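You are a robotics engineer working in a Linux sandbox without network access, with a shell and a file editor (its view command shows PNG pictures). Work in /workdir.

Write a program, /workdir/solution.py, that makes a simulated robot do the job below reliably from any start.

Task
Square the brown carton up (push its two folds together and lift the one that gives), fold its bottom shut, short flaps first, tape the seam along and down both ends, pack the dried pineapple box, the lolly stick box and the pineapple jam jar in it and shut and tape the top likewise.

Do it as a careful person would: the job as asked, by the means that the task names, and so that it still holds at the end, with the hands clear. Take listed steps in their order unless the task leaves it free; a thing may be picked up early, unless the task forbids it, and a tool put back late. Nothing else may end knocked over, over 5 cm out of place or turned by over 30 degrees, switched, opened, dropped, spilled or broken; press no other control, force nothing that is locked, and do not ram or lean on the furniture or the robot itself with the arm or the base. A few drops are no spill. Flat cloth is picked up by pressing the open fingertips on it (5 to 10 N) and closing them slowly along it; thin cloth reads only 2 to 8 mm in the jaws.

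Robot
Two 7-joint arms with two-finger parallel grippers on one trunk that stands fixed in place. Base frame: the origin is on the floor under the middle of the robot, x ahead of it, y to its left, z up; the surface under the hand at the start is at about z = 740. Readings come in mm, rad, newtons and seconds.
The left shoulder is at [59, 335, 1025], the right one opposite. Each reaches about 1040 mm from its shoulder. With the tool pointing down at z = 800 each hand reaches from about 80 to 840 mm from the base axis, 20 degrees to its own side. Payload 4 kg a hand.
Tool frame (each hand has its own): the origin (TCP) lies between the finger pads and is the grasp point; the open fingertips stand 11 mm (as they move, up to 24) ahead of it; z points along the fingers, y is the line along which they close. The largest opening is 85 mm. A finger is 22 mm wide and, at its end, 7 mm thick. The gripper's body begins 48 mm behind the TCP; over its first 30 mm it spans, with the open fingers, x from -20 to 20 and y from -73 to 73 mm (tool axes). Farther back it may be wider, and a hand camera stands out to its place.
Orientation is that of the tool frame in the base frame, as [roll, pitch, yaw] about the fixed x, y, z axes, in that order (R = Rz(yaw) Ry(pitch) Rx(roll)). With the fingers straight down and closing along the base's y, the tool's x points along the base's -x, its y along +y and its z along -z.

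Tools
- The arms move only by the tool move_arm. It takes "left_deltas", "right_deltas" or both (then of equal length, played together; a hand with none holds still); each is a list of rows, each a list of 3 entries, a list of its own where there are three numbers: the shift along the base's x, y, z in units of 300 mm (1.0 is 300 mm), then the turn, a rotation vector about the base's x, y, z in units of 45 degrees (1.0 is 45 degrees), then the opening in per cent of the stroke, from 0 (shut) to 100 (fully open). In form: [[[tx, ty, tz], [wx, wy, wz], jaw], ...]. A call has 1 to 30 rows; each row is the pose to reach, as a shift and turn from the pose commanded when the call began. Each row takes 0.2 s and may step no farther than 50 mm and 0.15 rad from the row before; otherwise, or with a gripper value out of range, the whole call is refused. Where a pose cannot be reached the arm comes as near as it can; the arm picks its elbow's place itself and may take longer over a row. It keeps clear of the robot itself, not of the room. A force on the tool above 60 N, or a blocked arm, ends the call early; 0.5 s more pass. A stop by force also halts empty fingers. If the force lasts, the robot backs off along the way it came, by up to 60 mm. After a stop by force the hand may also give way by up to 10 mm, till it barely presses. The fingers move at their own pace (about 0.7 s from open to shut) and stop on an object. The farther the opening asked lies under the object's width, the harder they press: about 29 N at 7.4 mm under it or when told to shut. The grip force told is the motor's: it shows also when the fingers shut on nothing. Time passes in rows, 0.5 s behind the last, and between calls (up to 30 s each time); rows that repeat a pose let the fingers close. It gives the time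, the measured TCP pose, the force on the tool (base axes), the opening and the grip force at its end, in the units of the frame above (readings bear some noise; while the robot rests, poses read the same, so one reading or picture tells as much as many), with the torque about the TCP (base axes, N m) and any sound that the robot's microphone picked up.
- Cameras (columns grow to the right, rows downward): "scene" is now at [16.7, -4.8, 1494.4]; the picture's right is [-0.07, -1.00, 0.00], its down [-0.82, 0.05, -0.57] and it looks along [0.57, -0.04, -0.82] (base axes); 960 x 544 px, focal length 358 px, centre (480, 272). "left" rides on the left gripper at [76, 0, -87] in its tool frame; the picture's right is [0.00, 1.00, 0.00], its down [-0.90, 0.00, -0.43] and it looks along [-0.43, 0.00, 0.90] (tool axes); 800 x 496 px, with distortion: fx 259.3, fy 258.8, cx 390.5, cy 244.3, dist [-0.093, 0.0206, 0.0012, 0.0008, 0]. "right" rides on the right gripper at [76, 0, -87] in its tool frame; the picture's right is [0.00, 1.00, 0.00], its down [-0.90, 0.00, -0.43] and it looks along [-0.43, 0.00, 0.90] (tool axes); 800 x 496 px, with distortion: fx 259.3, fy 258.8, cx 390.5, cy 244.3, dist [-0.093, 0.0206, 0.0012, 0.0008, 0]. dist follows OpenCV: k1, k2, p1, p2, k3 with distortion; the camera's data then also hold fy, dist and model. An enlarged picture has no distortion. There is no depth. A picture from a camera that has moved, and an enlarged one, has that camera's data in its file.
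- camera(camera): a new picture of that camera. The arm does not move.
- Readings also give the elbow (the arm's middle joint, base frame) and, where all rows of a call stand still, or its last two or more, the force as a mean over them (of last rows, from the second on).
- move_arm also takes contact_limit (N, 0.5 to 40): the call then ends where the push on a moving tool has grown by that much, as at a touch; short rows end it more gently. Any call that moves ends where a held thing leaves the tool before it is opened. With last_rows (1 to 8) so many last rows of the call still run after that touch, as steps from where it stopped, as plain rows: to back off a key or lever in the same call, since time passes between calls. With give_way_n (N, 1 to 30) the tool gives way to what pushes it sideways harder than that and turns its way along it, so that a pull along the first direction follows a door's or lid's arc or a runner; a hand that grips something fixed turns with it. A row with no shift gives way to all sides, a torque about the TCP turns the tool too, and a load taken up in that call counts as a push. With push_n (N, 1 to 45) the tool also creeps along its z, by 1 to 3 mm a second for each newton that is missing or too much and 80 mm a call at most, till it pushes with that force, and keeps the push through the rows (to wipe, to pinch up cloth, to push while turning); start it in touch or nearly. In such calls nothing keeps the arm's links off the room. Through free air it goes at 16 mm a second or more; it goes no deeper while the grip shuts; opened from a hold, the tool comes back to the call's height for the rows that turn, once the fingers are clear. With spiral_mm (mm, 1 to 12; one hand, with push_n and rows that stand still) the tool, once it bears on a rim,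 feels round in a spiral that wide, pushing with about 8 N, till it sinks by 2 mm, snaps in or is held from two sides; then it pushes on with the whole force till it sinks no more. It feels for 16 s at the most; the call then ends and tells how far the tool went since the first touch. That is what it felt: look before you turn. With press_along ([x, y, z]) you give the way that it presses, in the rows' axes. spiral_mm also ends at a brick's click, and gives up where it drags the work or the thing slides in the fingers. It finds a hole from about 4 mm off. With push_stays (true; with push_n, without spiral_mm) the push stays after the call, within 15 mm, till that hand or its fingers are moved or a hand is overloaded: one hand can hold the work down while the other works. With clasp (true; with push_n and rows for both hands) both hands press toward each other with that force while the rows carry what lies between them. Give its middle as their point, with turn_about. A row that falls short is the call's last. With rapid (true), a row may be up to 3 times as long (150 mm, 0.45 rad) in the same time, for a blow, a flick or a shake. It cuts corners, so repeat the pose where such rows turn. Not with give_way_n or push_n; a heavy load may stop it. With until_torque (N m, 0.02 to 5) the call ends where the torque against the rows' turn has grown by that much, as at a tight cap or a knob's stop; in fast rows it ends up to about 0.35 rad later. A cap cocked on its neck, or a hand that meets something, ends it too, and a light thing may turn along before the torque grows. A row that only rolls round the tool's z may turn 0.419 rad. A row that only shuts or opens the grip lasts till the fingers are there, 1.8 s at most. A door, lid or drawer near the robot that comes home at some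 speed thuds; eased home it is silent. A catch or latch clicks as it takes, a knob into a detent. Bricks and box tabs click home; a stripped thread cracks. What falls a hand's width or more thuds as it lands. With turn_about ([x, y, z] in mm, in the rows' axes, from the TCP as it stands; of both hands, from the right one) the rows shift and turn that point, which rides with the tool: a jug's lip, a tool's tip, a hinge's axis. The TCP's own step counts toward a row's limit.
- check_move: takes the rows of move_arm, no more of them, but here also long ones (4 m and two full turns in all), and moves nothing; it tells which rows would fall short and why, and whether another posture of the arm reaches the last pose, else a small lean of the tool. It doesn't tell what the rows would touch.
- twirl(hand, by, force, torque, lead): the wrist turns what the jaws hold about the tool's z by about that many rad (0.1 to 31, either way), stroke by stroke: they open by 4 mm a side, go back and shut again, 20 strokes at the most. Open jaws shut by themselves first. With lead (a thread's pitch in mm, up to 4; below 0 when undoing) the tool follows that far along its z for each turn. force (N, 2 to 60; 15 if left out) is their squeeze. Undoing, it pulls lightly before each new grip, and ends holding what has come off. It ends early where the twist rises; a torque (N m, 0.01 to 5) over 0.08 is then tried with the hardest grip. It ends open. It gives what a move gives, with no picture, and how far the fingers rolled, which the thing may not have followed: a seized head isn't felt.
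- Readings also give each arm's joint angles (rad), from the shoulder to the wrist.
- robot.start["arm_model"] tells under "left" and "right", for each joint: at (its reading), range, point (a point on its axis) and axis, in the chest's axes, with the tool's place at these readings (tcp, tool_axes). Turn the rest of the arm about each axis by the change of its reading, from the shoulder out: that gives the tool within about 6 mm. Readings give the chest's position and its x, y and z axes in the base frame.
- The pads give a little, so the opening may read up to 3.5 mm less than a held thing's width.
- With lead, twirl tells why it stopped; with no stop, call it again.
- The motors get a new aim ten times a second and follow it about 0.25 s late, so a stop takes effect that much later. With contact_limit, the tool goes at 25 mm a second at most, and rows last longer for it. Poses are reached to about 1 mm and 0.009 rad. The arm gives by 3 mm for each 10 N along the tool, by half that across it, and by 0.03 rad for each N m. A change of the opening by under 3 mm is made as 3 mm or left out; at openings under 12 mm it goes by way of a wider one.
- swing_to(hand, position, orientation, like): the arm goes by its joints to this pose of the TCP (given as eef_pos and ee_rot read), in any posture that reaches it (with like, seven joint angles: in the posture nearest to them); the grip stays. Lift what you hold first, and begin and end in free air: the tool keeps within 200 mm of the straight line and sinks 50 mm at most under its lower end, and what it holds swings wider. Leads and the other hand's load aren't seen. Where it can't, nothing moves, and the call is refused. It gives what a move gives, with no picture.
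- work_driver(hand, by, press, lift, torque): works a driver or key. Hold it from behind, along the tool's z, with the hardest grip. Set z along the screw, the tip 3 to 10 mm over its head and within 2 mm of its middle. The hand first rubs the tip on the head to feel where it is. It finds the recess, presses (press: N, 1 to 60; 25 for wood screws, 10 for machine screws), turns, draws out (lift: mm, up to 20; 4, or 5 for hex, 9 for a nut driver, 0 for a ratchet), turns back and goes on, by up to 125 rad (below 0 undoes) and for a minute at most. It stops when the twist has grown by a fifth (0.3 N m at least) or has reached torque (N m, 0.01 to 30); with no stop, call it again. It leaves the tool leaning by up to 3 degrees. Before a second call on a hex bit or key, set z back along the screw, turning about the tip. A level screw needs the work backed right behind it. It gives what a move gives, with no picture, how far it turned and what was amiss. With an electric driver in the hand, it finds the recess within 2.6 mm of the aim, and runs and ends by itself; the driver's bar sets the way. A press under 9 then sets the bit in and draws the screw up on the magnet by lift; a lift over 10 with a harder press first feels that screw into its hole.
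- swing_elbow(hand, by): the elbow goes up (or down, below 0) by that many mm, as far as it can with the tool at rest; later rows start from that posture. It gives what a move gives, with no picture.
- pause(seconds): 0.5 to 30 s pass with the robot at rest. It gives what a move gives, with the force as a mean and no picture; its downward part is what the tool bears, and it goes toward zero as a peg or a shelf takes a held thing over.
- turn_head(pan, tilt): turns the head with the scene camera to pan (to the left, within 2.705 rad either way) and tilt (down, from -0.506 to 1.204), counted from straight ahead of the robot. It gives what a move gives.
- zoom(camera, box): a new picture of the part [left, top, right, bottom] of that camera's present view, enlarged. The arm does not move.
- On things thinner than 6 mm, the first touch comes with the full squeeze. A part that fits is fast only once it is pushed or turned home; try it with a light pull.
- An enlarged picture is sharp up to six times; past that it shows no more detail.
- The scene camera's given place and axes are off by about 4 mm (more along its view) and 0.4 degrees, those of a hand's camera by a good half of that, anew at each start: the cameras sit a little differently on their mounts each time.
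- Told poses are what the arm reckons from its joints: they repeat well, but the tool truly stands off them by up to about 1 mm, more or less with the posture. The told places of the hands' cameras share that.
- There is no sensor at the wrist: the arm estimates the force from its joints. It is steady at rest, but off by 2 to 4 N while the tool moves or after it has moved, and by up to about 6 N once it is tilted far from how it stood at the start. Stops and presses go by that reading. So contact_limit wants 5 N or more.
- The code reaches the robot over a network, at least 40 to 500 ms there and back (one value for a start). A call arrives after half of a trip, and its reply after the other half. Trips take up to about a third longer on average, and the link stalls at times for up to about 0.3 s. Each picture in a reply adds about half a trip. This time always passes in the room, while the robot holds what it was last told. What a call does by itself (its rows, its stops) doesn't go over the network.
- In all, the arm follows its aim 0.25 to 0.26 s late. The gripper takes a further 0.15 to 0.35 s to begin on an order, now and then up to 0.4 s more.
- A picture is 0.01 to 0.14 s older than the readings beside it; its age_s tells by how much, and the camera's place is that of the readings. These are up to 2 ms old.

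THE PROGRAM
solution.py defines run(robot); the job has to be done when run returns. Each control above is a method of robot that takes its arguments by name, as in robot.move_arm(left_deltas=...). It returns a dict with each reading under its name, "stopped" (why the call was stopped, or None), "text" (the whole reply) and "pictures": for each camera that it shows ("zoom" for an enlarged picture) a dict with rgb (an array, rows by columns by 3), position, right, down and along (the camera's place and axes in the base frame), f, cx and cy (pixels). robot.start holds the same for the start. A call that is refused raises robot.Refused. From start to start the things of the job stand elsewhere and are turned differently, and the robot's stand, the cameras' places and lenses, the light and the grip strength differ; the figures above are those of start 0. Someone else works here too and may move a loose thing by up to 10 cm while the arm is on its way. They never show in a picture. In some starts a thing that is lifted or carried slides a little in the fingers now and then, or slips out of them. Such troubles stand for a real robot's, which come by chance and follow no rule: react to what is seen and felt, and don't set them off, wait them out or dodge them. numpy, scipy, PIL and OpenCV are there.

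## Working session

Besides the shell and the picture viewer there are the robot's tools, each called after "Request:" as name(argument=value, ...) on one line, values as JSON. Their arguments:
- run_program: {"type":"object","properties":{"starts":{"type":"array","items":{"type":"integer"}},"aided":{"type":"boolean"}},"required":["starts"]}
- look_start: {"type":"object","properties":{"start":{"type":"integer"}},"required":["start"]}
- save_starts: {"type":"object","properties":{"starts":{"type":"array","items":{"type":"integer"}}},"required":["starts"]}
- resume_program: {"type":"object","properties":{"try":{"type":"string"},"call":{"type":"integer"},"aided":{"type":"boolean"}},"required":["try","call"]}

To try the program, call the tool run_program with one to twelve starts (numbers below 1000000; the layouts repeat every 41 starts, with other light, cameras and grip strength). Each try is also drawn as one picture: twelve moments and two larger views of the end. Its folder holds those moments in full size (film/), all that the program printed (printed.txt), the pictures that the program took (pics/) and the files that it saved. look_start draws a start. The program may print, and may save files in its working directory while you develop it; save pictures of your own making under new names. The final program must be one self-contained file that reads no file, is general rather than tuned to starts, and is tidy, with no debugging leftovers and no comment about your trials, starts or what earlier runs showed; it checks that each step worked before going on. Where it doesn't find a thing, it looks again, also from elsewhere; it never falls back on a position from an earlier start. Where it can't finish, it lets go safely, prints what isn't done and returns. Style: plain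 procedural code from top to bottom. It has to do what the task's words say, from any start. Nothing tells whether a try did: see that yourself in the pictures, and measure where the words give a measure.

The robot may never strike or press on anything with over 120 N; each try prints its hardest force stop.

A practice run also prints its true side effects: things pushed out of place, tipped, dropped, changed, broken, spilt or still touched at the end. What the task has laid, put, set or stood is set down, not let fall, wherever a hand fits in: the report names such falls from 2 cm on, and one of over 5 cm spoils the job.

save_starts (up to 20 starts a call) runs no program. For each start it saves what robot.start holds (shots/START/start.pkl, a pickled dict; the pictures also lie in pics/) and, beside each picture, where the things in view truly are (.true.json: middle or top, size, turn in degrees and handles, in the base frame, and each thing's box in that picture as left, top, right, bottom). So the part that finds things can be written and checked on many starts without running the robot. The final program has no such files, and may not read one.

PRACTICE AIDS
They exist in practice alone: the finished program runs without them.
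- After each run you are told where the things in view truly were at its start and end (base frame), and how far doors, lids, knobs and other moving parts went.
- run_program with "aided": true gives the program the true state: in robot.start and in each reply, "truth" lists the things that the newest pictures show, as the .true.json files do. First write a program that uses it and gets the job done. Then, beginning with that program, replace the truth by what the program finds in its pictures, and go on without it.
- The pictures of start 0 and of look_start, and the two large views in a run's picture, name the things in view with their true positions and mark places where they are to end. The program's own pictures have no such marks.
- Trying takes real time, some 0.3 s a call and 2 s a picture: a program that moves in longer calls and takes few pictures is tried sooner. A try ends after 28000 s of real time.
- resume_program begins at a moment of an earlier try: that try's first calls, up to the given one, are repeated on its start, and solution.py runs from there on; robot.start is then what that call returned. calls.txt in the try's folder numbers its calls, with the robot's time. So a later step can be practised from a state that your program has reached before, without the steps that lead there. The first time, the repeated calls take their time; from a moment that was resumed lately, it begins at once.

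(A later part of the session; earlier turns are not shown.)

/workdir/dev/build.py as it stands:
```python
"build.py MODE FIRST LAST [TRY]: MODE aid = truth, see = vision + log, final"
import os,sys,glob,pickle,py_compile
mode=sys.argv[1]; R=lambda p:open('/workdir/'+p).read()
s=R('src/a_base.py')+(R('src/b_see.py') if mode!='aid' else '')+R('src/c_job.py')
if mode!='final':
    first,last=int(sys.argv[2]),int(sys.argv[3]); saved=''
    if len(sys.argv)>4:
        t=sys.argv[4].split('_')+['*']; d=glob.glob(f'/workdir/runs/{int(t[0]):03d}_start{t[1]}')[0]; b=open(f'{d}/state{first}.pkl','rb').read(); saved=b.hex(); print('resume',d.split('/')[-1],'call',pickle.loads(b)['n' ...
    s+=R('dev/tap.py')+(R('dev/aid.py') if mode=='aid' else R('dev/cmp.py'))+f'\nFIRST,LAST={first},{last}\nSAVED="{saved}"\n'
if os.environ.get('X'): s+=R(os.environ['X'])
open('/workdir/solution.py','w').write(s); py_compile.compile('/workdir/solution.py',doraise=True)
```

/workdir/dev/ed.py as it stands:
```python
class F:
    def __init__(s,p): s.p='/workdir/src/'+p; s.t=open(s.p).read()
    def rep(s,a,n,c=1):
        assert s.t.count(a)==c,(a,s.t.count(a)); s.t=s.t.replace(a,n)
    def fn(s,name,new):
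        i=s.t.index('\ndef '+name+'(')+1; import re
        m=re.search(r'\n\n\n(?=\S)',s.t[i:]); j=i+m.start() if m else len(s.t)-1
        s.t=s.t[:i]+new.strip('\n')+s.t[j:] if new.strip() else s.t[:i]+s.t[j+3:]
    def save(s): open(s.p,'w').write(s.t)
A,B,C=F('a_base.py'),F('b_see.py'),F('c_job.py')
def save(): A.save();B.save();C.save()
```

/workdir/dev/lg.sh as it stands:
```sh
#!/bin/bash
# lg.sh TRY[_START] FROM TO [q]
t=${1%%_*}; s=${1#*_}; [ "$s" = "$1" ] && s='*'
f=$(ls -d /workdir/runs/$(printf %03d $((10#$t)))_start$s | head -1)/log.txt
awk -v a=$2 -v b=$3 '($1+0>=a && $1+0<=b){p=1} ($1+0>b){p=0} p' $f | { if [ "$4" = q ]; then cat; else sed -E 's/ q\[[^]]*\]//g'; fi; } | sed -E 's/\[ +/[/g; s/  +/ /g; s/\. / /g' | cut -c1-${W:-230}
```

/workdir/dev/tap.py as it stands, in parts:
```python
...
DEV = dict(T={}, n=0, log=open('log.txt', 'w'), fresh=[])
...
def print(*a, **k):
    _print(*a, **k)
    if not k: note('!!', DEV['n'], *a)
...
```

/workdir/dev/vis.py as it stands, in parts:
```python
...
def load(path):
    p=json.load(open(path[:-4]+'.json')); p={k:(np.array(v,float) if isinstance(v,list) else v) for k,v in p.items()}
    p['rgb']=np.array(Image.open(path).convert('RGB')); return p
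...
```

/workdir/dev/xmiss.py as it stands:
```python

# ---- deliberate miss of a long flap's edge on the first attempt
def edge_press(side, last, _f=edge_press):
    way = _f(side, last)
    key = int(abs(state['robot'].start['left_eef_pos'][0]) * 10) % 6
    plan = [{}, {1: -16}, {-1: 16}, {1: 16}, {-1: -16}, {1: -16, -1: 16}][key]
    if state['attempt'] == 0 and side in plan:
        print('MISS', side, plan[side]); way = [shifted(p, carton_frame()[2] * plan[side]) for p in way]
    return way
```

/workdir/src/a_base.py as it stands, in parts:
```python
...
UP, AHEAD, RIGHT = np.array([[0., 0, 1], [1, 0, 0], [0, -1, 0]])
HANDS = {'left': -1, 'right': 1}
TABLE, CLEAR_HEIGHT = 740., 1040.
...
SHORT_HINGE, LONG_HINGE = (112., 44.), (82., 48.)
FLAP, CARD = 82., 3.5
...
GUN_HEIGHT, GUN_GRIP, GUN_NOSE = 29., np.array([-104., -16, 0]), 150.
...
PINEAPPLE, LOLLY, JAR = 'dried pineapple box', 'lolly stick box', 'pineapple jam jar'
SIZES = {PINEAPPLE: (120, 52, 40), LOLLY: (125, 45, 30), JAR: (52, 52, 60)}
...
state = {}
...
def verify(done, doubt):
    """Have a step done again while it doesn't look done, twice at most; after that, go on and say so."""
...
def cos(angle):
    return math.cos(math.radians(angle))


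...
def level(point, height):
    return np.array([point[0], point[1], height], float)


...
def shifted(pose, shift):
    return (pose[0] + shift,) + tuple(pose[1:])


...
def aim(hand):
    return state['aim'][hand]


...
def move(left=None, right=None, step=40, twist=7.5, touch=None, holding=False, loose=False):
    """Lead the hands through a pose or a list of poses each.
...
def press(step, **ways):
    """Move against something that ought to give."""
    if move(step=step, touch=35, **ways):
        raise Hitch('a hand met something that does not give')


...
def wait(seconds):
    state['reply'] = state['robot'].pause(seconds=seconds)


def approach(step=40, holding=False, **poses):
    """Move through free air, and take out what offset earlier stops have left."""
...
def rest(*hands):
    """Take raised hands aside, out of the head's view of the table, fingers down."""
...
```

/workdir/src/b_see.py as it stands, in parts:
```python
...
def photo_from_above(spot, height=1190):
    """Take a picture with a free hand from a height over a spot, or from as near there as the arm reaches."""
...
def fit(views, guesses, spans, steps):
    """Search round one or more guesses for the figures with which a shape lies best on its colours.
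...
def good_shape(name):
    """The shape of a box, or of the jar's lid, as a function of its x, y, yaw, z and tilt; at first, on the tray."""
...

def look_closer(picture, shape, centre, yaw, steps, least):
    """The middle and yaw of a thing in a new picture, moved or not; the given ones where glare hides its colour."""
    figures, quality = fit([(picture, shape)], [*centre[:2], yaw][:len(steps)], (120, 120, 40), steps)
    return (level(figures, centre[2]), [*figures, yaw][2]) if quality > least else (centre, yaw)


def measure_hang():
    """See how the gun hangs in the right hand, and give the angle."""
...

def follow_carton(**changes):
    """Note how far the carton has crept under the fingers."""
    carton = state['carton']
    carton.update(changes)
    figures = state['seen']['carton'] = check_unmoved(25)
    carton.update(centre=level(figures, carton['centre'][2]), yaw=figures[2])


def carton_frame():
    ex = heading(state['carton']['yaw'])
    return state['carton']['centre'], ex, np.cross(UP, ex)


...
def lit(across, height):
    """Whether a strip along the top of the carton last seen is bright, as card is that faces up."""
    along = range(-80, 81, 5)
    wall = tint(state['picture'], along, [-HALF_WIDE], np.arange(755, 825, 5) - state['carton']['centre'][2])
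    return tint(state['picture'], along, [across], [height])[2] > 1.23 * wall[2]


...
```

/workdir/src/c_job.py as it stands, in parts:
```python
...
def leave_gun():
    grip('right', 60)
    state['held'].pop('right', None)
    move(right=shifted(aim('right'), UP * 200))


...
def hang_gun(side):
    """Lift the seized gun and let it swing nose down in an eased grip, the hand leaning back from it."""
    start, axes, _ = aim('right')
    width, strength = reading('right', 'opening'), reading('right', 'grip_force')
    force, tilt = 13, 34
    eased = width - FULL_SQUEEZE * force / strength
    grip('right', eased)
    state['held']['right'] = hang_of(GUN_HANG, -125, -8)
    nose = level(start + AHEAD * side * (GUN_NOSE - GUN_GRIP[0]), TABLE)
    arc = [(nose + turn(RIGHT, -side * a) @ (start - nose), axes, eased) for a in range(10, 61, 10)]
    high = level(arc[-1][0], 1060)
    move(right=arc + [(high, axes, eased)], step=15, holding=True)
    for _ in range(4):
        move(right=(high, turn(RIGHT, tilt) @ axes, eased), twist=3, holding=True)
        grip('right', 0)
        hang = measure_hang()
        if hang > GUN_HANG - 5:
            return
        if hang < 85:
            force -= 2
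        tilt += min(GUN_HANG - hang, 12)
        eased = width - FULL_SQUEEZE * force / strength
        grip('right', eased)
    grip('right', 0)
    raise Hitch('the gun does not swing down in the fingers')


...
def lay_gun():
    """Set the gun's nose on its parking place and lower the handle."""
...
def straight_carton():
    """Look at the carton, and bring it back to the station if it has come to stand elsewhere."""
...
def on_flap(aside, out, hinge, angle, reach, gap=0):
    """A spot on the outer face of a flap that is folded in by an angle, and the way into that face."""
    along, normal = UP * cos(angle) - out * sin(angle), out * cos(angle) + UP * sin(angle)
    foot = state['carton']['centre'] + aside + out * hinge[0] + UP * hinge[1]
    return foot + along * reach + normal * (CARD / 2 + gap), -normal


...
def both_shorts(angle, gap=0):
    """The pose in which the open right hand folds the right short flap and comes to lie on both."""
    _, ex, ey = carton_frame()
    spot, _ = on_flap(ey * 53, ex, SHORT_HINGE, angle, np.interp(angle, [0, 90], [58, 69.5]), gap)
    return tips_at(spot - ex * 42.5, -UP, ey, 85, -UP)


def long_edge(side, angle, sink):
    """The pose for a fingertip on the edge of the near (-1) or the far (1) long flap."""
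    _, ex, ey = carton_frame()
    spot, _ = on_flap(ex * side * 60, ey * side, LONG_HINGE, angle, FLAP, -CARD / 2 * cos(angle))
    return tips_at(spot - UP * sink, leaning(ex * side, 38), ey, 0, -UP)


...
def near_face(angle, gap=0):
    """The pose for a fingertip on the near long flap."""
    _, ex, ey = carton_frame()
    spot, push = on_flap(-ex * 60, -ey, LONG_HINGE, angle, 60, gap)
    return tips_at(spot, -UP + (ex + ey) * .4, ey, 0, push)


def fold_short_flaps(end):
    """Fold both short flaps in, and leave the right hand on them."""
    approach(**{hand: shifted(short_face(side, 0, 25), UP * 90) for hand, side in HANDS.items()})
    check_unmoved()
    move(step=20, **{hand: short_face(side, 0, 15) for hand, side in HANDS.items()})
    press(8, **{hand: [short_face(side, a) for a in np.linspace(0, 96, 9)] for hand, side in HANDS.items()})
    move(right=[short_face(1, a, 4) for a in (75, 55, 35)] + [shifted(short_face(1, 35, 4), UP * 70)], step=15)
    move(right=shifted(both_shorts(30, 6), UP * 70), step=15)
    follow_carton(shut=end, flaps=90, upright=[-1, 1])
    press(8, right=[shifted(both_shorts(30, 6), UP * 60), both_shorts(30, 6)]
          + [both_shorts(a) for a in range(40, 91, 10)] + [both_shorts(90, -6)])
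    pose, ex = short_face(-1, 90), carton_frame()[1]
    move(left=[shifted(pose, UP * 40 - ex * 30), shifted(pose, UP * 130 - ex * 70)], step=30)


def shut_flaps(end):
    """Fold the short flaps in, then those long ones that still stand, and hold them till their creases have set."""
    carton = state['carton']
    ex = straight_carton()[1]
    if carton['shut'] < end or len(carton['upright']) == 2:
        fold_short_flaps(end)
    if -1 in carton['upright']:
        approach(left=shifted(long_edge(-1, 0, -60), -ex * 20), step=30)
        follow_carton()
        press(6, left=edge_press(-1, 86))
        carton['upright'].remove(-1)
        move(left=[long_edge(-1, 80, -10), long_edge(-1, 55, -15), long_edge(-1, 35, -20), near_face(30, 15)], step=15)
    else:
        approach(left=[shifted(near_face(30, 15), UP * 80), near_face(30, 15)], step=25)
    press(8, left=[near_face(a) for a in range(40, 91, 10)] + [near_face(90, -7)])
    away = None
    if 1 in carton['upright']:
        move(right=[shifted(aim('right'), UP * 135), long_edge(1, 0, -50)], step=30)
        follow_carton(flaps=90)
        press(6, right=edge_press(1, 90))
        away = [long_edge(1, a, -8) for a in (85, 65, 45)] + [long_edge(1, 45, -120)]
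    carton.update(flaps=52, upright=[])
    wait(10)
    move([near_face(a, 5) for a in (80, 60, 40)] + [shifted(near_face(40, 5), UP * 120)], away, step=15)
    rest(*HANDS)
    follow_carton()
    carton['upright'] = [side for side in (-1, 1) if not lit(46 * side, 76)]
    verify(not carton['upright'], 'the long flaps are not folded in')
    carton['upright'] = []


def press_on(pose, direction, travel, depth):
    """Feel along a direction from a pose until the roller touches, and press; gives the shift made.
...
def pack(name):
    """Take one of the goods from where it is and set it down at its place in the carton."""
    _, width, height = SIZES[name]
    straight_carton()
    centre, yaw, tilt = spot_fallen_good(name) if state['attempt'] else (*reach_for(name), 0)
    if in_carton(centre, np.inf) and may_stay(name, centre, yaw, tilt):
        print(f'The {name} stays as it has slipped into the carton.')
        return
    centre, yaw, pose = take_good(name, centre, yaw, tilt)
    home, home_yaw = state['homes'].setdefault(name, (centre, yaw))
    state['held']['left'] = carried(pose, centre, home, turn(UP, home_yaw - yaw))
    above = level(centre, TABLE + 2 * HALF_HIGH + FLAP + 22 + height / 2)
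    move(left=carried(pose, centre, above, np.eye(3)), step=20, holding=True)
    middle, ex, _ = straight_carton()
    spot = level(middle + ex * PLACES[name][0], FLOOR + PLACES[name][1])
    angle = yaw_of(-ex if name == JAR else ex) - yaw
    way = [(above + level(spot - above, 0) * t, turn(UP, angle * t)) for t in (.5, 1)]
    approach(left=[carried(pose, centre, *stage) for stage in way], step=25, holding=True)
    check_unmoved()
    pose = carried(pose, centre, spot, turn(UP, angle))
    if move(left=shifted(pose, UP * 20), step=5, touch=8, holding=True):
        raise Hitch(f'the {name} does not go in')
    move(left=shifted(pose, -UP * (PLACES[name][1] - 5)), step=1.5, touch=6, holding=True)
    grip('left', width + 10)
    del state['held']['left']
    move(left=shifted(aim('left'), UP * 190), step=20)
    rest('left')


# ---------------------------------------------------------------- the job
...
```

```bash
cd /workdir; for s in 133 148 126 125 141 123; do echo "== $s"; grep -E "FIT follow_carton|SEE lit . *46|SEE lit -46|^!!" runs/067_start$s/log.txt | sed -E 's/FIT follow_carton check_unmoved//; s/ +/ /g' | cut -c1-110; done; W=170 dev/lg.sh 67_123 76 125 | grep -v -E "swing|rest:" | cut -d' ' -f1,4- | head -50
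```

```text
== 133
68 [ 434.4 -218.5 -91.9] q0.86 err[ 5.9 -1. -1.9]
72 [ 429.3 -218.1 -89. ] q0.70 err[ 0.3 -1.1 -0. ]
78 [ 431. -217.1 -90.4] q0.58 err[-0. -0.6 -1.4]
!! 78 MISS 1 -16
85 [ 444. -215.3 -90.6] q0.96 err[ 4. 0.2 -3.6]
85 SEE lit -46 76 1.53
!! 85 While trying to fold the bottom shut: the long flaps are not folded in
91 [ 461.7 -215.9 -91. ] q0.58 err[ 0.7 -0.4 -2. ]
97 [ 462.6 -214.5 -91.5] q0.96 err[ 2.1 0. -1.5]
97 SEE lit -46 76 1.55
!! 97 == end 97 283.6 C[ 460.5 -214.5 869. ] y-90 t90 p88 bb52 fb53 lb89 rb89
== 148
76 [ 435. -206.5 -91.7] q0.86 err[ 3. -0.5 -2.7]
80 [ 433.7 -205.6 -90.1] q0.69 err[ 0.7 -0.1 -1.1]
86 [ 436.7 -205.6 -91. ] q0.62 err[ 0.7 -1.1 -2. ]
93 [ 433.7 -202.8 -88.7] q0.92 err[-1.3 1.2 0.3]
93 SEE lit -46 76 1.72
!! 93 == end 93 232.2 C[ 435. -204. 869.] y-89 t90 p88 bb52 fb53 lb89 rb89
== 126
76 [ 431. -199. -89.4] q0.85 err[ 3.5 0.5 -0.4]
80 [ 430.5 -198.9 -88.8] q0.71 err[2.5 0.1 0.2]
!! 80 MISS -1 -16
86 [ 439.3 -197. -90.5] q0.61 err[ 1.3 1. -0.5]
93 [ 438.3 -196.9 -90.4] q0.94 err[ 2.3 1.1 -0.4]
93 SEE lit -46 76 1.6
!! 93 == end 93 241.4 C[ 436. -198. 869.] y-90 t90 p89 bb52 fb52 lb88 rb88
== 125
67 [ 431.6 -210.8 -90.5] q0.84 err[ 3.6 0.7 -1.5]
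71 [ 430.6 -209.8 -89.5] q0.65 err[ 2.1 0.7 -0.5]
77 [ 431.6 -210.3 -89. ] q0.62 err[ 0.6 0.2 -0. ]
!! 77 MISS 1 16
84 [ 427.7 -210. -90.2] q0.93 err[ 2.2 1. -0.2]
84 SEE lit -46 76 1.92
!! 84 == end 84 216.4 C[ 425.5 -211. 869. ] y-90 t90 p88 bb52 fb52 lb89 rb89
== 141
76 [ 431.4 -200.2 -92.2] q0.84 err[ 3.9 1.8 -2.2]
80 [ 429.4 -200.8 -90.6] q0.69 err[ 2.4 1.2 -0.6]
86 [ 430.1 -201.4 -90. ] q0.63 err[ 0.1 0.6 -0. ]
!! 86 MISS 1 16
93 [ 423.2 -200.5 -93.5] q0.86 err[ 1.7 1.5 -1.5]
93 SEE lit -46 76 2.06
!! 93 == end 93 247.3 C[ 421.5 -202. 869. ] y-92 t90 p88 bb52 fb53 lb89 rb89
== 123
77 [ 431.8 -201.8 -89.8] q0.85 err[ 1.8 2.2 -0.8]
81 [ 431.9 -201. -89.5] q0.73 err[ 0.9 2.5 -0.5]
!! 81 MISS -1 16
87 [ 416.2 -203.4 -90.7] q0.63 err[ 5.2 0.1 -1.7]
!! 89 While trying to fold the bottom shut: a hand met something that does not give
107 [ 493. -213.6 -102.8] q0.53 err[-3.5 -1.6 0.2]
!! 107 While trying to fold the bottom shut: the carton has been moved
124 [ 468.5 -210.4 -102. ] q0.46 err[ 9. -5.9 -9. ]
130 [ 476. -202.2 -90.8] q0.95 err[ 1. 2.8 -1.8]
!! 130 While trying to fold the bottom shut: the carton has been moved
148 [ 451. -199.7 -92.5] q0.95 err[ 3.5 3.3 -2.5]
148 SEE lit -46 76 2.14
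!! 148 While trying to fold the bottom shut: the long flaps are not folded in
155 [ 465.7 -199.7 -94.1] q0.55 err[-0.8 2.3 -1.1]
162 [ 465.2 -199.2 -93.3] q0.90 err[ 0.7 2.8 -0.3]
162 SEE lit -46 76 2.15
!! 162 == end 162 423.6 C[ 464.5 -202. 869. ] y-93 t90 p89 bb52 fb52 lb88 rb88
76 fold_short_flaps:1214 C[430 -204 869.] y-89 t90 p88 lb92 rb46 |r [484 -248 1052] F[0 -1 2] o85.3/0
77 check_unmoved [431.8 -201.8 -89.8] q0.85 err[1.8 2.2 -0.8]
78 press:219 C[430.5 -203.5 869 ] y-89 t90 p88 lb94 rb93 |r [485 -202 921] F[0 -2 6] o85.3/0
79 fold_short_flaps:1219 C[431 -203.5 869 ] y-89 t90 p88 lb94 rb93 |l [426 -57 1071] F[-1 0 0] o0.0/27
80 shut_flaps:1229 C[431 -203.5 869 ] y-89 t90 p88 lb94 rb93 |l [350 -114 1083] F[-2 0 0] o0.0/27
81 check_unmoved [431.9 -201 -89.5] q0.73 err[0.9 2.5 -0.5]
!! -1 16
82 press:219 C[431 -203.5 869 ] y-89 t90 p88 lb94 rb93 |l [429 -133 987] F[-1 0 0] o0.0/26
83 press:219 C[431 -203.5 869 ] y-89 t90 p88 lb94 rb93 |l [448 -132 942] F[0 -1 0] o0.0/26
84 shut_flaps:1233 C[430 -203 869.] y-89 t90 p88 fb-8 lb94 rb94 |l [348 -140 1000] F[4 0 1] o0.0/26
85 press:219 C[415.5 -203 868.5] y-88 t90 p88 bb-6 bt-4 fb65 ft11 lb95 rb94 |l [418 -139 946] F[8 -2 8] o0.0/27
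86 shut_flaps:1239 C[411 -203.5 871 ] y-89 t87 p88 fb69 ft10 lb89 rb88 |r [515 -270 1072] F[1 -1 1] o0.0/27
87 check_unmoved [416.2 -203.4 -90.7] q0.63 err[5.2 0.1 -1.7]
88 press:219 C[405 -204 869.] y-90 t90 p88 bb57 fb69 ft3 lb89 rb89 |r [429 -275 982] F[4 -3 17] o0.0/27
89 press:219 C[403 -204.5 869 ] y-90 t90 p88 bb57 fb68 ft4 lb89 rb89 |r [426 -276 983] F[2 -4 6] o0.0/26 stopped in row 6 (right hand): the force on the tool c
!! trying to fold the bottom shut: a hand met something that does not give
90 withdraw:281 C[403 -203 869.] y-97 t90 p88 bb29 fb39 lb88 rb88 |l [401 -132 1067] F[0 -1 0] o0.0/26 |r [425 -290 1068] F[2 -2 3] o0.0/27
93 find_carton [400.3 -200.4 -99 ] q0.71 err[-2.7 2.6 -2 ]
94 find_carton [400.8 -200.5 -98.9] q0.71 err[-2.2 2.5 -1.9]
95 swivel:1136 C[403 -203 869.] y-97 t90 p88 bb29 fb39 lb88 rb88 |l [457 -52 955] F[-1 -1 -1] o60.3/0 |r [408 -359 954] F[1 -2 2] o60.9/0
96 check_unmoved [400.9 -200.8 -98.9] q0.71 err[-2.1 2.2 -1.9]
97 swivel:1138 C[403 -203 869.] y-97 t90 p88 bb29 fb39 lb88 rb88 |l [456 -58 895] F[-1 0 0] o60.3/0 |r [409 -353 894] F[0 -1 2] o60.9/0
98 swivel:1140 C[404 -200.5 869 ] y-97 t90 p88 bb29 fb39 lb88 rb88 |l [455 -76 894] F[0 10 1] o60.9/1 |r [413 -334 895] F[-1 -9 0] o60.9/1
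99 swivel:1143 C[433 -204.5 869 ] y-88 t90 p88 bb28 fb39 lb88 rb87 |l [464 -74 894] F[0 8 0] o60.9/1 |r [462 -335 894] F[-1 -11 1] o60.9/2
100 swivel:1146 C[432 -205 869.] y-88 t90 p89 bb28 fb38 lb87 rb85 |l [462 -55 895] F[0 -1 -1] o60.3/0 |r [462 -353 894] F[2 1 0] o60.9/0
101 swivel:1147 C[432 -205 869.] y-88 t90 p89 bb28 fb38 lb87 rb85 |l [463 -47 1014] F[-1 0 -1] o60.3/0 |r [462 -361 1015] F[0 -2 2] o60.9/0
103 find_carton [431.4 -203.7 -87.9] q0.76 err[-0.6 1.3 0.1]
104 shut_flaps:1235 C[432 -205 869.] y-88 t90 p89 bb28 fb38 lb87 rb85 |l [345 -143 998] F[-1 -2 0] o0.0/26
105 press:219 C[496.5 -212 869 ] y-103 t90 p90 bb28 fb38 lb86 rb85 |l [410 -140 938] F[0 -1 0] o0.0/26
106 shut_flaps:1239 C[496.5 -212 869 ] y-103 t90 p90 bb28 fb38 lb86 rb85 |r [516 -270 1072] F[0 -4 4] o0.0/26
107 check_unmoved [493 -213.6 -102.8] q0.53 err[-3.5 -1.6 0.2]
!! trying to fold the bottom shut: the carton has been moved
108 withdraw:281 C[496.5 -212 869 ] y-103 t90 p90 bb28 fb38 lb86 rb85 |l [401 -133 1071] F[0 -2 -1] o0.0/27
110 find_carton [493.8 -208.8 -103.1] q0.94 err[-2.7 3.2 -0.1]
111 find_carton [493.8 -208.9 -103.2] q0.94 err[-2.7 3.1 -0.2]
112 swivel:1136 C[496.5 -212 869 ] y-103 t90 p90 bb28 fb38 lb86 rb85 |l [561 -64 953] F[0 -1 0] o60.9/0 |r [489 -369 954] F[0 -1 1] o60.3/0
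113 check_unmoved [493.8 -208.7 -103 ] q0.94 err[-2.7 3.3 -0 ]
114 swivel:1138 C[496.5 -212 869 ] y-103 t90 p90 bb28 fb38 lb86 rb85 |l [559 -71 894] F[0 -1 -1] o60.9/0 |r [491 -362 894] F[1 0 2] o60.3/0
115 swivel:1140 C[498.5 -209 869 ] y-103 t90 p90 bb28 fb37 lb86 rb85 |l [557 -89 894] F[2 9 0] o60.9/1 |r [497 -343 894] F[-2 -8 0] o60.9/0
116 swivel:1143 C[434.5 -204.5 869 ] y-90 t90 p90 bb28 fb35 lb86 rb85 |l [464 -74 894] F[0 9 2] o60.9/0 |r [464 -335 894] F[1 -9 0] o60.9/1
117 swivel:1146 C[433 -204 869.] y-90 t90 p90 bb28 fb35 lb86 rb85 |l [462 -56 894] F[-1 0 -1] o60.9/0 |r [463 -354 895] F[1 1 1] o60.3/0
118 swivel:1147 C[433 -204 869.] y-90 t90 p90 bb28 fb35 lb86 rb85 |l [462 -44 1013] F[-1 0 -1] o60.9/0 |r [462 -366 1014] F[1 0 2] o60.3/0
120 find_carton [433.4 -203.7 -88.9] q0.76 err[0.4 0.3 1.1]
121 shut_flaps:1235 C[433 -204 869.] y-90 t90 p90 bb28 fb35 lb86 rb85 |l [347 -143 997] F[-1 -1 1] o0.0/30
122 press:219 C[460 -204.5 869 ] y-93 t90 p89 bb28 bt5 fb85 lb90 rb89 |l [412 -143 946] F[-3 -2 11] o0.0/30
123 shut_flaps:1239 C[459.5 -204.5 869 ] y-93 t90 p89 bb28 bt5 fb88 lb90 rb90 |r [518 -271 1072] F[1 -1 2] o0.0/26
124 check_unmoved [468.5 -210.4 -102 ] q0.46 err[9 -5.9 -9 ]
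125 press:219 C[459.5 -204.5 869 ] y-93 t90 p89 bb29 bt5 fb89 lb90 rb90 |r [446 -273 977] F[2 -2 3] o0.0/26
```

```bash
cd /workdir && python3 - <<'E'
exec(open('dev/ed.py').read())
C.rep("""    move(right=shifted(both_shorts(30, 6), UP * 70), step=15)
    follow_carton(shut=end, flaps=90, upright=[-1, 1])
    press(8, right=[shifted(both_shorts(30, 6), UP * 60), both_shorts(30, 6)]
          + [both_shorts(a) for a in range(40, 91, 10)] + [both_shorts(90, -6)])
""","""    move(right=shifted(both_shorts(30, 6), UP * 70), step=15)
    press(8, right=[both_shorts(30, 6)] + [both_shorts(a) for a in range(40, 91, 10)] + [both_shorts(90, -6)])
    state['carton'].update(shut=end, flaps=90, upright=[-1, 1])
""")
C.rep("""    spot, _ = on_flap(ex * side * 60, ey * side, LONG_HINGE, angle, FLAP, -CARD / 2 * cos(angle))
""","""    spot, _ = on_flap((ex * 60 + ey * 2) * side, ey * side, LONG_HINGE, angle, FLAP, -CARD / 2 * cos(angle))
""")
C.fn('shut_flaps','''
def shut_flaps(end):
    """Fold the short flaps in, then those long ones that still stand, and hold them till their creases have set."""
    carton, away = state['carton'], {}
    ex = straight_carton()[1]
    if carton['shut'] < end or len(carton['upright']) == 2:
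        fold_short_flaps(end)
    if -1 in carton['upright']:
        approach(left=shifted(long_edge(-1, 0, -60), -ex * 20), step=30)
        follow_carton()
        press(6, left=edge_press(-1, 86))
        carton['upright'].remove(-1)
        away['left'] = [near_face(a, 5) for a in (80, 60, 40)] + [shifted(near_face(40, 5), UP * 120)]
    if 1 in carton['upright']:
        if away:
            move(left=[long_edge(-1, 80, -10), long_edge(-1, 55, -15), long_edge(-1, 35, -20), near_face(30, 15)],
                 step=15)
            press(8, left=[near_face(a) for a in range(40, 91, 10)] + [near_face(90, -7)])
        move(right=[shifted(aim('right'), UP * 135), long_edge(1, 0, -50)], step=30)
        follow_carton()
        press(6, right=edge_press(1, 90))
        away['right'] = [long_edge(1, a, -8) for a in (85, 65, 45)] + [long_edge(1, 45, -120)]
    carton.update(flaps=52, upright=[])
    if away:
        wait(10)
        move(step=15, **away)
        rest(*HANDS)
    follow_carton()
    carton['upright'] = [side for side in (-1, 1) if not lit(46 * side, 76)]
    verify(not carton['upright'], 'the long flaps are not folded in')
    carton['upright'] = []
''')
B.rep('''def follow_carton(**changes):
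    """Note how far the carton has crept under the fingers."""
    carton = state['carton']
    carton.update(changes)
''','''def follow_carton():
    """Note how far the carton has crept under the fingers."""
    carton = state['carton']
''')
save()
E
cat > dev/xmiss.py <<'E'

# ---- deliberate miss of a long flap's edge on the first attempt
def edge_press(side, last, _f=edge_press):
    way = _f(side, last)
    plan = [{1: -19}, {-1: 19}][int(state['station'][1] < -210)]
    if state['attempt'] == 0 and side in plan:
        print('MISS', side, plan[side]); way = [shifted(p, carton_frame()[2] * plan[side]) for p in way]
    return way
E
X=dev/xmiss.py python3 dev/build.py see 0 5
```

```text
(no output)
```

Request:
run_program(starts=[133,148,134], aided=true)

```text
start 133: the program ran to its end; ended at 429 s after 163 calls; force stops 0; side effects: none; picture: runs/068_start133/film.png
truly, at the start (base frame, mm): brown carton middle [450.0, -170.0, 742.0], turned -69.0 degrees; dried pineapple box middle [418.0, 131.0, 764.0], turned -46.0 degrees; brown carton inside top [410.0, -185.0, 823.0], turned -69.0 degrees; lolly stick box middle [357.0, 72.0, 759.0], turned -46.0 degrees; pineapple jam jar middle [475.0, 187.0, 774.0], turned -46.0 degrees; brown carton back wall middle [507.0, -319.0, 751.0], turned to 178.0 degrees (shut 90.0, open 0.0); brown carton back top flap middle [590.0, -288.0, 751.0], turned to -0.1 degrees (shut 90.0, open 0.0); brown carton back bottom flap middle [424.0, -351.0, 751.0], turned to 0.0 degrees (shut 90.0, open 0.0); carton leaflet middle [759.0, -313.0, 873.0], turned -89.0 degrees; teal goods tray middle [414.0, 128.0, 745.0], turned -46.0 degrees; brown carton front top flap middle [533.0, -138.0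, 742.0], turned to -0.0 degrees (shut 90.0, open 0.0); brown carton left wall middle [439.0, -142.0, 748.0], turned to 2.0 degrees (shut 90.0, open 0.0); brown carton left top flap middle [518.0, -112.0, 748.0], turned to 0.0 degrees (shut 90.0, open 0.0); brown carton front bottom flap middle [367.0, -202.0, 742.0], turned to -0.0 degrees (shut 90.0, open 0.0); brown carton left bottom flap middle [360.0, -173.0, 748.0], turned to 0.0 degrees (shut 90.0, open 0.0); red tape gun middle [406.0, -589.0, 769.0], turned 10.0 degrees
truly, at the end (base frame, mm): brown carton middle [341.0, -214.0, 869.0], turned -90.0 degrees; dried pineapple box middle [418.0, 131.0, 764.0], turned -46.0 degrees; brown carton inside top [423.0, -213.0, 911.0], turned -90.0 degrees; lolly stick box middle [357.0, 72.0, 759.0], turned -46.0 degrees; pineapple jam jar middle [475.0, 187.0, 774.0], turned -46.0 degrees; brown carton right bottom flap middle [423.0, -285.0, 913.0], turned to 90.0 degrees (shut 90.0, open 0.0); brown carton right wall middle [424.0, -325.0, 869.0], turned to 89.9 degrees (shut 90.0, open 0.0); brown carton back bottom flap middle [464.0, -213.0, 917.0], turned to 90.3 degrees (shut 90.0, open 0.0); brown carton front bottom flap middle [382.0, -214.0, 917.0], turned to 90.3 degrees (shut 90.0, open 0.0); brown carton back wall middle [505.0, -213.0, 869.0], turned to 90.1 degrees (shut 90.0, open 0.0); brown carton right top flap middle [424.0, -325.0, 784.0], turned to 0.0 degrees (shut 90.0, open 0.0); brown carton left bottom flap middle [423.0, -142.0, 913.0], turned to 90.0 degrees (shut 90.0, open 0.0); red tape gun middle [439.0, -615.0, 769.0], turned 0.0 degrees; brown carton back top flap middle [505.0, -213.0, 780.0], turned to -0.3 degrees (shut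 90.0, open 0.0); brown carton front top flap middle [343.0, -214.0, 780.0], turned to 1.9 degrees (shut 90.0, open 0.0); brown carton left wall middle [423.0, -102.0, 869.0], turned to 89.9 degrees (shut 90.0, open 0.0)
truly, parts that move: brown carton back wall turns from 90 (shut) to 0 (open) degrees: 178 at the start, 50.3 to 178 on the way, 90.1 at the end; brown carton back top flap turns from 90 (shut) to 0 (open) degrees: -0.1 at the start, -4 to 1.2 on the way, -0.3 at the end; brown carton back bottom flap turns from 90 (shut) to 0 (open) degrees: 0 at the start, -6.1 to 90.3 on the way, 90.3 at the end; brown carton front top flap turns from 90 (shut) to 0 (open) degrees: -0 at the start, -0.3 to 11.8 on the way, 1.9 at the end; brown carton left wall turns from 90 (shut) to 0 (open) degrees: 2 at the start, 2 to 129.7 on the way, 89.9 at the end; brown carton left top flap turns from 90 (shut) to 0 (open) degrees: 0 at the start, 0 to 0 on the way, 0 at the end; brown carton front bottom flap turns from 90 (shut) to 0 (open) degrees: -0 at the start, -8.9 to 90.3 on the way, 90.3 at the end; brown carton left bottom flap turns from 90 (shut) to 0 (open) degrees: 0 at the start, 0 to 93.7 on the way, 90 at the end
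MISS -1 19
While trying to fold the bottom shut: the carton has been moved
While trying to fold the bottom shut: the long flaps are not folded in
== end 163 428.8 C[ 423.  -213.5  869. ] y-90 t90 p90 bb90 fb90 lb90 rb90

start 148: the program ran to its end; ended at 356 s after 142 calls; force stops 0; side effects: none; picture: runs/068_start148/film.png
truly, at the start (base frame, mm): brown carton middle [415.0, -173.0, 742.0], turned -120.0 degrees; dried pineapple box middle [519.0, 184.0, 764.0], turned -144.0 degrees; brown carton inside top [378.0, -152.0, 823.0], turned -120.0 degrees; lolly stick box middle [469.0, 253.0, 759.0], turned -144.0 degrees; pineapple jam jar middle [566.0, 119.0, 774.0], turned -144.0 degrees; teal goods tray middle [516.0, 188.0, 745.0], turned -144.0 degrees; brown carton left wall middle [430.0, -146.0, 748.0], turned to 2.0 degrees (shut 90.0, open 0.0); brown carton left top flap middle [504.0, -188.0, 748.0], turned to 0.0 degrees (shut 90.0, open 0.0); brown carton front top flap middle [492.0, -217.0, 742.0], turned to 0.0 degrees (shut 90.0, open 0.0); brown carton left bottom flap middle [356.0, -104.0, 748.0], turned to 0.0 degrees (shut 90.0, open 0.0); brown carton front bottom flap middle [338.0, -129.0, 742.0], turned to 0.0 degrees (shut 90.0, open 0.0); brown carton back wall middle [336.0, -312.0, 751.0], turned to 178.0 degrees (shut 90.0, open 0.0); brown carton back top flap middle [413.0, -356.0, 751.0], turned to 0.0 degrees (shut 90.0, open 0.0); brown carton back bottom flap middle [259.0, -268.0, 751.0], turned to 0.0 degrees (shut 90.0, open 0.0); carton leaflet middle [769.0, -257.0, 873.0], turned -94.0 degrees
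truly, at the end (base frame, mm): brown carton middle [362.0, -201.0, 869.0], turned -86.0 degrees; dried pineapple box middle [519.0, 184.0, 764.0], turned -144.0 degrees; brown carton inside top [444.0, -195.0, 911.0], turned -86.0 degrees; lolly stick box middle [469.0, 253.0, 759.0], turned -144.0 degrees; pineapple jam jar middle [566.0, 119.0, 774.0], turned -144.0 degrees; brown carton right bottom flap middle [449.0, -266.0, 913.0], turned to 90.0 degrees (shut 90.0, open 0.0); brown carton right wall middle [452.0, -306.0, 869.0], turned to 89.9 degrees (shut 90.0, open 0.0); brown carton front bottom flap middle [403.0, -198.0, 917.0], turned to 90.3 degrees (shut 90.0, open 0.0); brown carton back bottom flap middle [485.0, -192.0, 917.0], turned to 90.3 degrees (shut 90.0, open 0.0); brown carton right top flap middle [452.0, -306.0, 784.0], turned to -0.0 degrees (shut 90.0, open 0.0); brown carton back wall middle [525.0, -189.0, 869.0], turned to 90.1 degrees (shut 90.0, open 0.0); red tape gun middle [435.0, -599.0, 769.0], turned 0.0 degrees; brown carton left bottom flap middle [438.0, -124.0, 913.0], turned to 90.0 degrees (shut 90.0, open 0.0); brown carton front top flap middle [363.0, -201.0, 780.0], turned to 1.8 degrees (shut 90.0, open 0.0); brown carton back top flap middle [525.0, -189.0, 780.0], turned to 0.4 degrees (shut 90.0, open 0.0); brown carton left wall middle [435.0, -83.0, 869.0], turned to 89.9 degrees (shut 90.0, open 0.0)
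truly, parts that move: brown carton left wall turns from 90 (shut) to 0 (open) degrees: 2 at the start, 2 to 130.5 on the way, 89.9 at the end; brown carton left top flap turns from 90 (shut) to 0 (open) degrees: 0 at the start, 0 to 0 on the way, -0 at the end; brown carton front top flap turns from 90 (shut) to 0 (open) degrees: 0 at the start, -0.6 to 1.8 on the way, 1.8 at the end; brown carton left bottom flap turns from 90 (shut) to 0 (open) degrees: 0 at the start, 0 to 95 on the way, 90 at the end; brown carton front bottom flap turns from 90 (shut) to 0 (open) degrees: 0 at the start, 0 to 90.5 on the way, 90.3 at the end; brown carton back wall turns from 90 (shut) to 0 (open) degrees: 178 at the start, 49.6 to 178 on the way, 90.1 at the end; brown carton back top flap turns from 90 (shut) to 0 (open) degrees: 0 at the start, 0 to 1.9 on the way, 0.4 at the end; brown carton back bottom flap turns from 90 (shut) to 0 (open) degrees: 0 at the start, 0 to 90.3 on the way, 90.3 at the end
MISS 1 -19
While trying to fold the bottom shut: the long flaps are not folded in
== end 142 356.0 C[ 443.5 -195.   869. ] y-86 t90 p90 bb90 fb90 lb90 rb90

start 134: the program ran to its end; ended at 338 s after 137 calls; force stops 0; side effects: none; picture: runs/068_start134/film.png
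truly, at the start (base frame, mm): brown carton middle [510.0, -239.0, 742.0], turned -127.0 degrees; dried pineapple box middle [528.0, 177.0, 764.0], turned -160.0 degrees; brown carton inside top [477.0, -214.0, 823.0], turned -127.0 degrees; lolly stick box middle [499.0, 258.0, 759.0], turned -160.0 degrees; pineapple jam jar middle [555.0, 102.0, 774.0], turned -160.0 degrees; brown carton back wall middle [415.0, -368.0, 751.0], turned to 178.0 degrees (shut 90.0, open 0.0); brown carton left wall middle [528.0, -215.0, 748.0], turned to 2.0 degrees (shut 90.0, open 0.0); teal goods tray middle [526.0, 182.0, 745.0], turned -160.0 degrees; brown carton back bottom flap middle [344.0, -314.0, 751.0], turned to 0.0 degrees (shut 90.0, open 0.0); brown carton front bottom flap middle [439.0, -186.0, 742.0], turned to 0.0 degrees (shut 90.0, open 0.0); brown carton back top flap middle [486.0, -421.0, 751.0], turned to 0.0 degrees (shut 90.0, open 0.0); brown carton left bottom flap middle [460.0, -164.0, 748.0], turned to 0.0 degrees (shut 90.0, open 0.0); brown carton front top flap middle [582.0, -293.0, 742.0], turned to 0.0 degrees (shut 90.0, open 0.0); brown carton left top flap middle [597.0, -266.0, 748.0], turned to 0.0 degrees (shut 90.0, open 0.0); carton leaflet middle [812.0, -262.0, 873.0], turned -89.0 degrees; red tape gun middle [447.0, -639.0, 769.0], turned 8.0 degrees
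truly, at the end (base frame, mm): brown carton middle [360.0, -204.0, 869.0], turned -85.0 degrees; dried pineapple box middle [528.0, 177.0, 764.0], turned -160.0 degrees; brown carton inside top [441.0, -198.0, 911.0], turned -85.0 degrees; lolly stick box middle [499.0, 258.0, 759.0], turned -160.0 degrees; pineapple jam jar middle [555.0, 102.0, 774.0], turned -160.0 degrees; brown carton right bottom flap middle [447.0, -269.0, 913.0], turned to 90.0 degrees (shut 90.0, open 0.0); brown carton right wall middle [451.0, -309.0, 869.0], turned to 89.9 degrees (shut 90.0, open 0.0); brown carton front bottom flap middle [400.0, -201.0, 917.0], turned to 90.3 degrees (shut 90.0, open 0.0); brown carton back bottom flap middle [483.0, -194.0, 917.0], turned to 90.3 degrees (shut 90.0, open 0.0); brown carton right top flap middle [450.0, -309.0, 784.0], turned to 0.0 degrees (shut 90.0, open 0.0); brown carton back wall middle [523.0, -191.0, 869.0], turned to 90.1 degrees (shut 90.0, open 0.0); brown carton left bottom flap middle [436.0, -127.0, 913.0], turned to 90.0 degrees (shut 90.0, open 0.0); red tape gun middle [436.0, -651.0, 769.0], turned 0.0 degrees; brown carton front top flap middle [361.0, -204.0, 780.0], turned to 1.8 degrees (shut 90.0, open 0.0); brown carton back top flap middle [523.0, -191.0, 780.0], turned to 0.8 degrees (shut 90.0, open 0.0); brown carton left wall middle [433.0, -86.0, 869.0], turned to 89.9 degrees (shut 90.0, open 0.0)
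truly, parts that move: brown carton back wall turns from 90 (shut) to 0 (open) degrees: 178 at the start, 49.3 to 178 on the way, 90.1 at the end; brown carton left wall turns from 90 (shut) to 0 (open) degrees: 2 at the start, 2 to 130.7 on the way, 89.9 at the end; brown carton back bottom flap turns from 90 (shut) to 0 (open) degrees: 0 at the start, 0 to 90.3 on the way, 90.3 at the end; brown carton front bottom flap turns from 90 (shut) to 0 (open) degrees: 0 at the start, 0 to 90.4 on the way, 90.3 at the end; brown carton back top flap turns from 90 (shut) to 0 (open) degrees: 0 at the start, -0.1 to 2.3 on the way, 0.8 at the end; brown carton left bottom flap turns from 90 (shut) to 0 (open) degrees: 0 at the start, 0 to 93.3 on the way, 90 at the end; brown carton front top flap turns from 90 (shut) to 0 (open) degrees: 0 at the start, -1 to 1.8 on the way, 1.8 at the end; brown carton left top flap turns from 90 (shut) to 0 (open) degrees: 0 at the start, 0 to 0 on the way, -0 at the end
MISS 1 -19
While trying to fold the bottom shut: the long flaps are not folded in
== end 137 337.5 C[ 441.5 -197.5  869. ] y-85 t90 p90 bb90 fb90 lb90 rb90
```

```bash
cd /workdir; cp -r src src_ctx10b
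echo "letting go:"; grep -l "While letting go" runs/0[56]*/log.txt; grep -h "While letting go" runs/06*/log.txt | cut -c1-140 | head
echo "in-carton fits:"; for s in 175 177 157 138; do awk '/FIT spot_fallen_good search/{l=$0} /^[0-9]+ SPOT/{print l}' runs/065_start$s/log.txt | sed -E 's/FIT spot_fallen_good search//; s/ +/ /g; s/err.*//' | awk '{gsub(/\[|\]/," "); if ($3<-150) print}' ; done | head -30
python3 - <<'E'
import glob,json,numpy as np
for d in sorted(glob.glob('/workdir/runs/06[36]_start*')):
    first={}; out=set()
    for f in sorted(glob.glob(d+'/t*.json')):
        j=json.load(open(f))
        for t in j['truth'] or []:
            n=t['name']
            if n in ('dried pineapple box','lolly stick box','pineapple jam jar','teal goods tray','carton leaflet'):
                c=np.array(t['centre']); first.setdefault(n,c)
                if 12<np.linalg.norm(c-first[n])<130 and abs(c[2]-first[n][2])<8: out.add((n,f[-8:-5],tuple((c-first[n]).round())))
    if out: print(d[-12:],sorted(out)[:3])
E
```

```text
letting go:
runs/052_start2/log.txt
runs/056_start100/log.txt
runs/064_start136/log.txt
!! 131 While letting go: stopped in row 6 (left hand): the arm was blocked (arm near the other arm)
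in-carton fits:
277   430.1 -182.4 -68. 774.6 1.   q0.70 
307   434.2 -180.4 86.8 774.8 1.7  q0.68 
485   434.1 -203.1 87.9 800.8 3.1  q0.29 
591   436.9 -274.3 -15.8 769.8 75.3  q0.16 
510   440.1 -226.2 86.3 800.9 2.7  q0.76 
540   452.9 -226.4 -77.9 799.8 -0.2  q0.74 
643   487.5 -201.7 -68.7 807.2 3.   q0.51 
297   750. -405.8 83.2 760.4 -2.3  q-0.09 
316   751.8 -405.9 82.4 759.2 -2.3  q-0.01 
335   420.5 -238.6 -77.3 774.4 4.3  q0.07 
366   425.4 -233.5 -67.3 774.9 2.8  q0.15 
510   436.7 -249. 54. 810.8 0.9  q0.43 
710   449.4 -334.1 10. 770.9 101.7  q0.33 
335   425.8 -176.1 -83.4 769.7 -2.8  q0.66 
365   426.6 -185.8 -88.8 773. 6.2  q0.71 
508   427.4 -190.2 -80. 801.3 4.9  q0.04 
672   428.6 -240.3 77. 781.9 82.4  q0.36 
```

```bash
cd /workdir && python3 - <<'E'
exec(open('dev/ed.py').read())
B.rep('''def look_closer(picture''','''def is_packed(name, spot):
    """Whether one of the goods shows from above at its spot in the carton."""
    top = spot[2] + (SIZES[name][2] / 2 if name == JAR else 0)
    view = photo_from_above(spot + AHEAD * 45 + RIGHT * 30), good_shape(name)
    return fit([view], (*spot[:2], -90, top), (30, 30, 0, 0), (15, 15, 10, 3))[1] > 0


def look_closer(picture''')
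C.rep("""    move(left=shifted(aim('left'), UP * 190), step=20)
    rest('left')
""","""    move(left=shifted(aim('left'), UP * 190), step=20)
    rest('left')
    verify(is_packed(name, spot), f'the {name} is not in the carton')
""")
C.rep("""        measure_hang()
        lay_gun()
    held.pop('right', None)
""","""        try:
            measure_hang()
            lay_gun()
        except Hitch:
            move(right=(level(aim('right')[0], TABLE + GUN_HEIGHT), *aim('right')[1:]), step=5, touch=8, loose=True)
            leave_gun()
    held.pop('right', None)
""")
save()
E
cat > dev/xmoved.py <<'E'

# ---- as if the things had been moved after they were seen
def spot_good(name, _f=spot_good):
    c, y = _f(name); d = {PINEAPPLE: [70, 60, 0], LOLLY: [-80, 50, 0], JAR: [30, 90, 0]}[name]
    print('OFFSET', name); return c + d, y + (15 if name != JAR else 0)
def seize_gun(c, a, _f=seize_gun):
    k = DEV['k'] = DEV.get('k', 0) + 1
    if k == 2: print('OFFSET gun'); c = c + [60, -75, 0]
    return _f(c, a)
E
X=dev/xmoved.py python3 dev/build.py see 0 17
```

```text
(no output)
```

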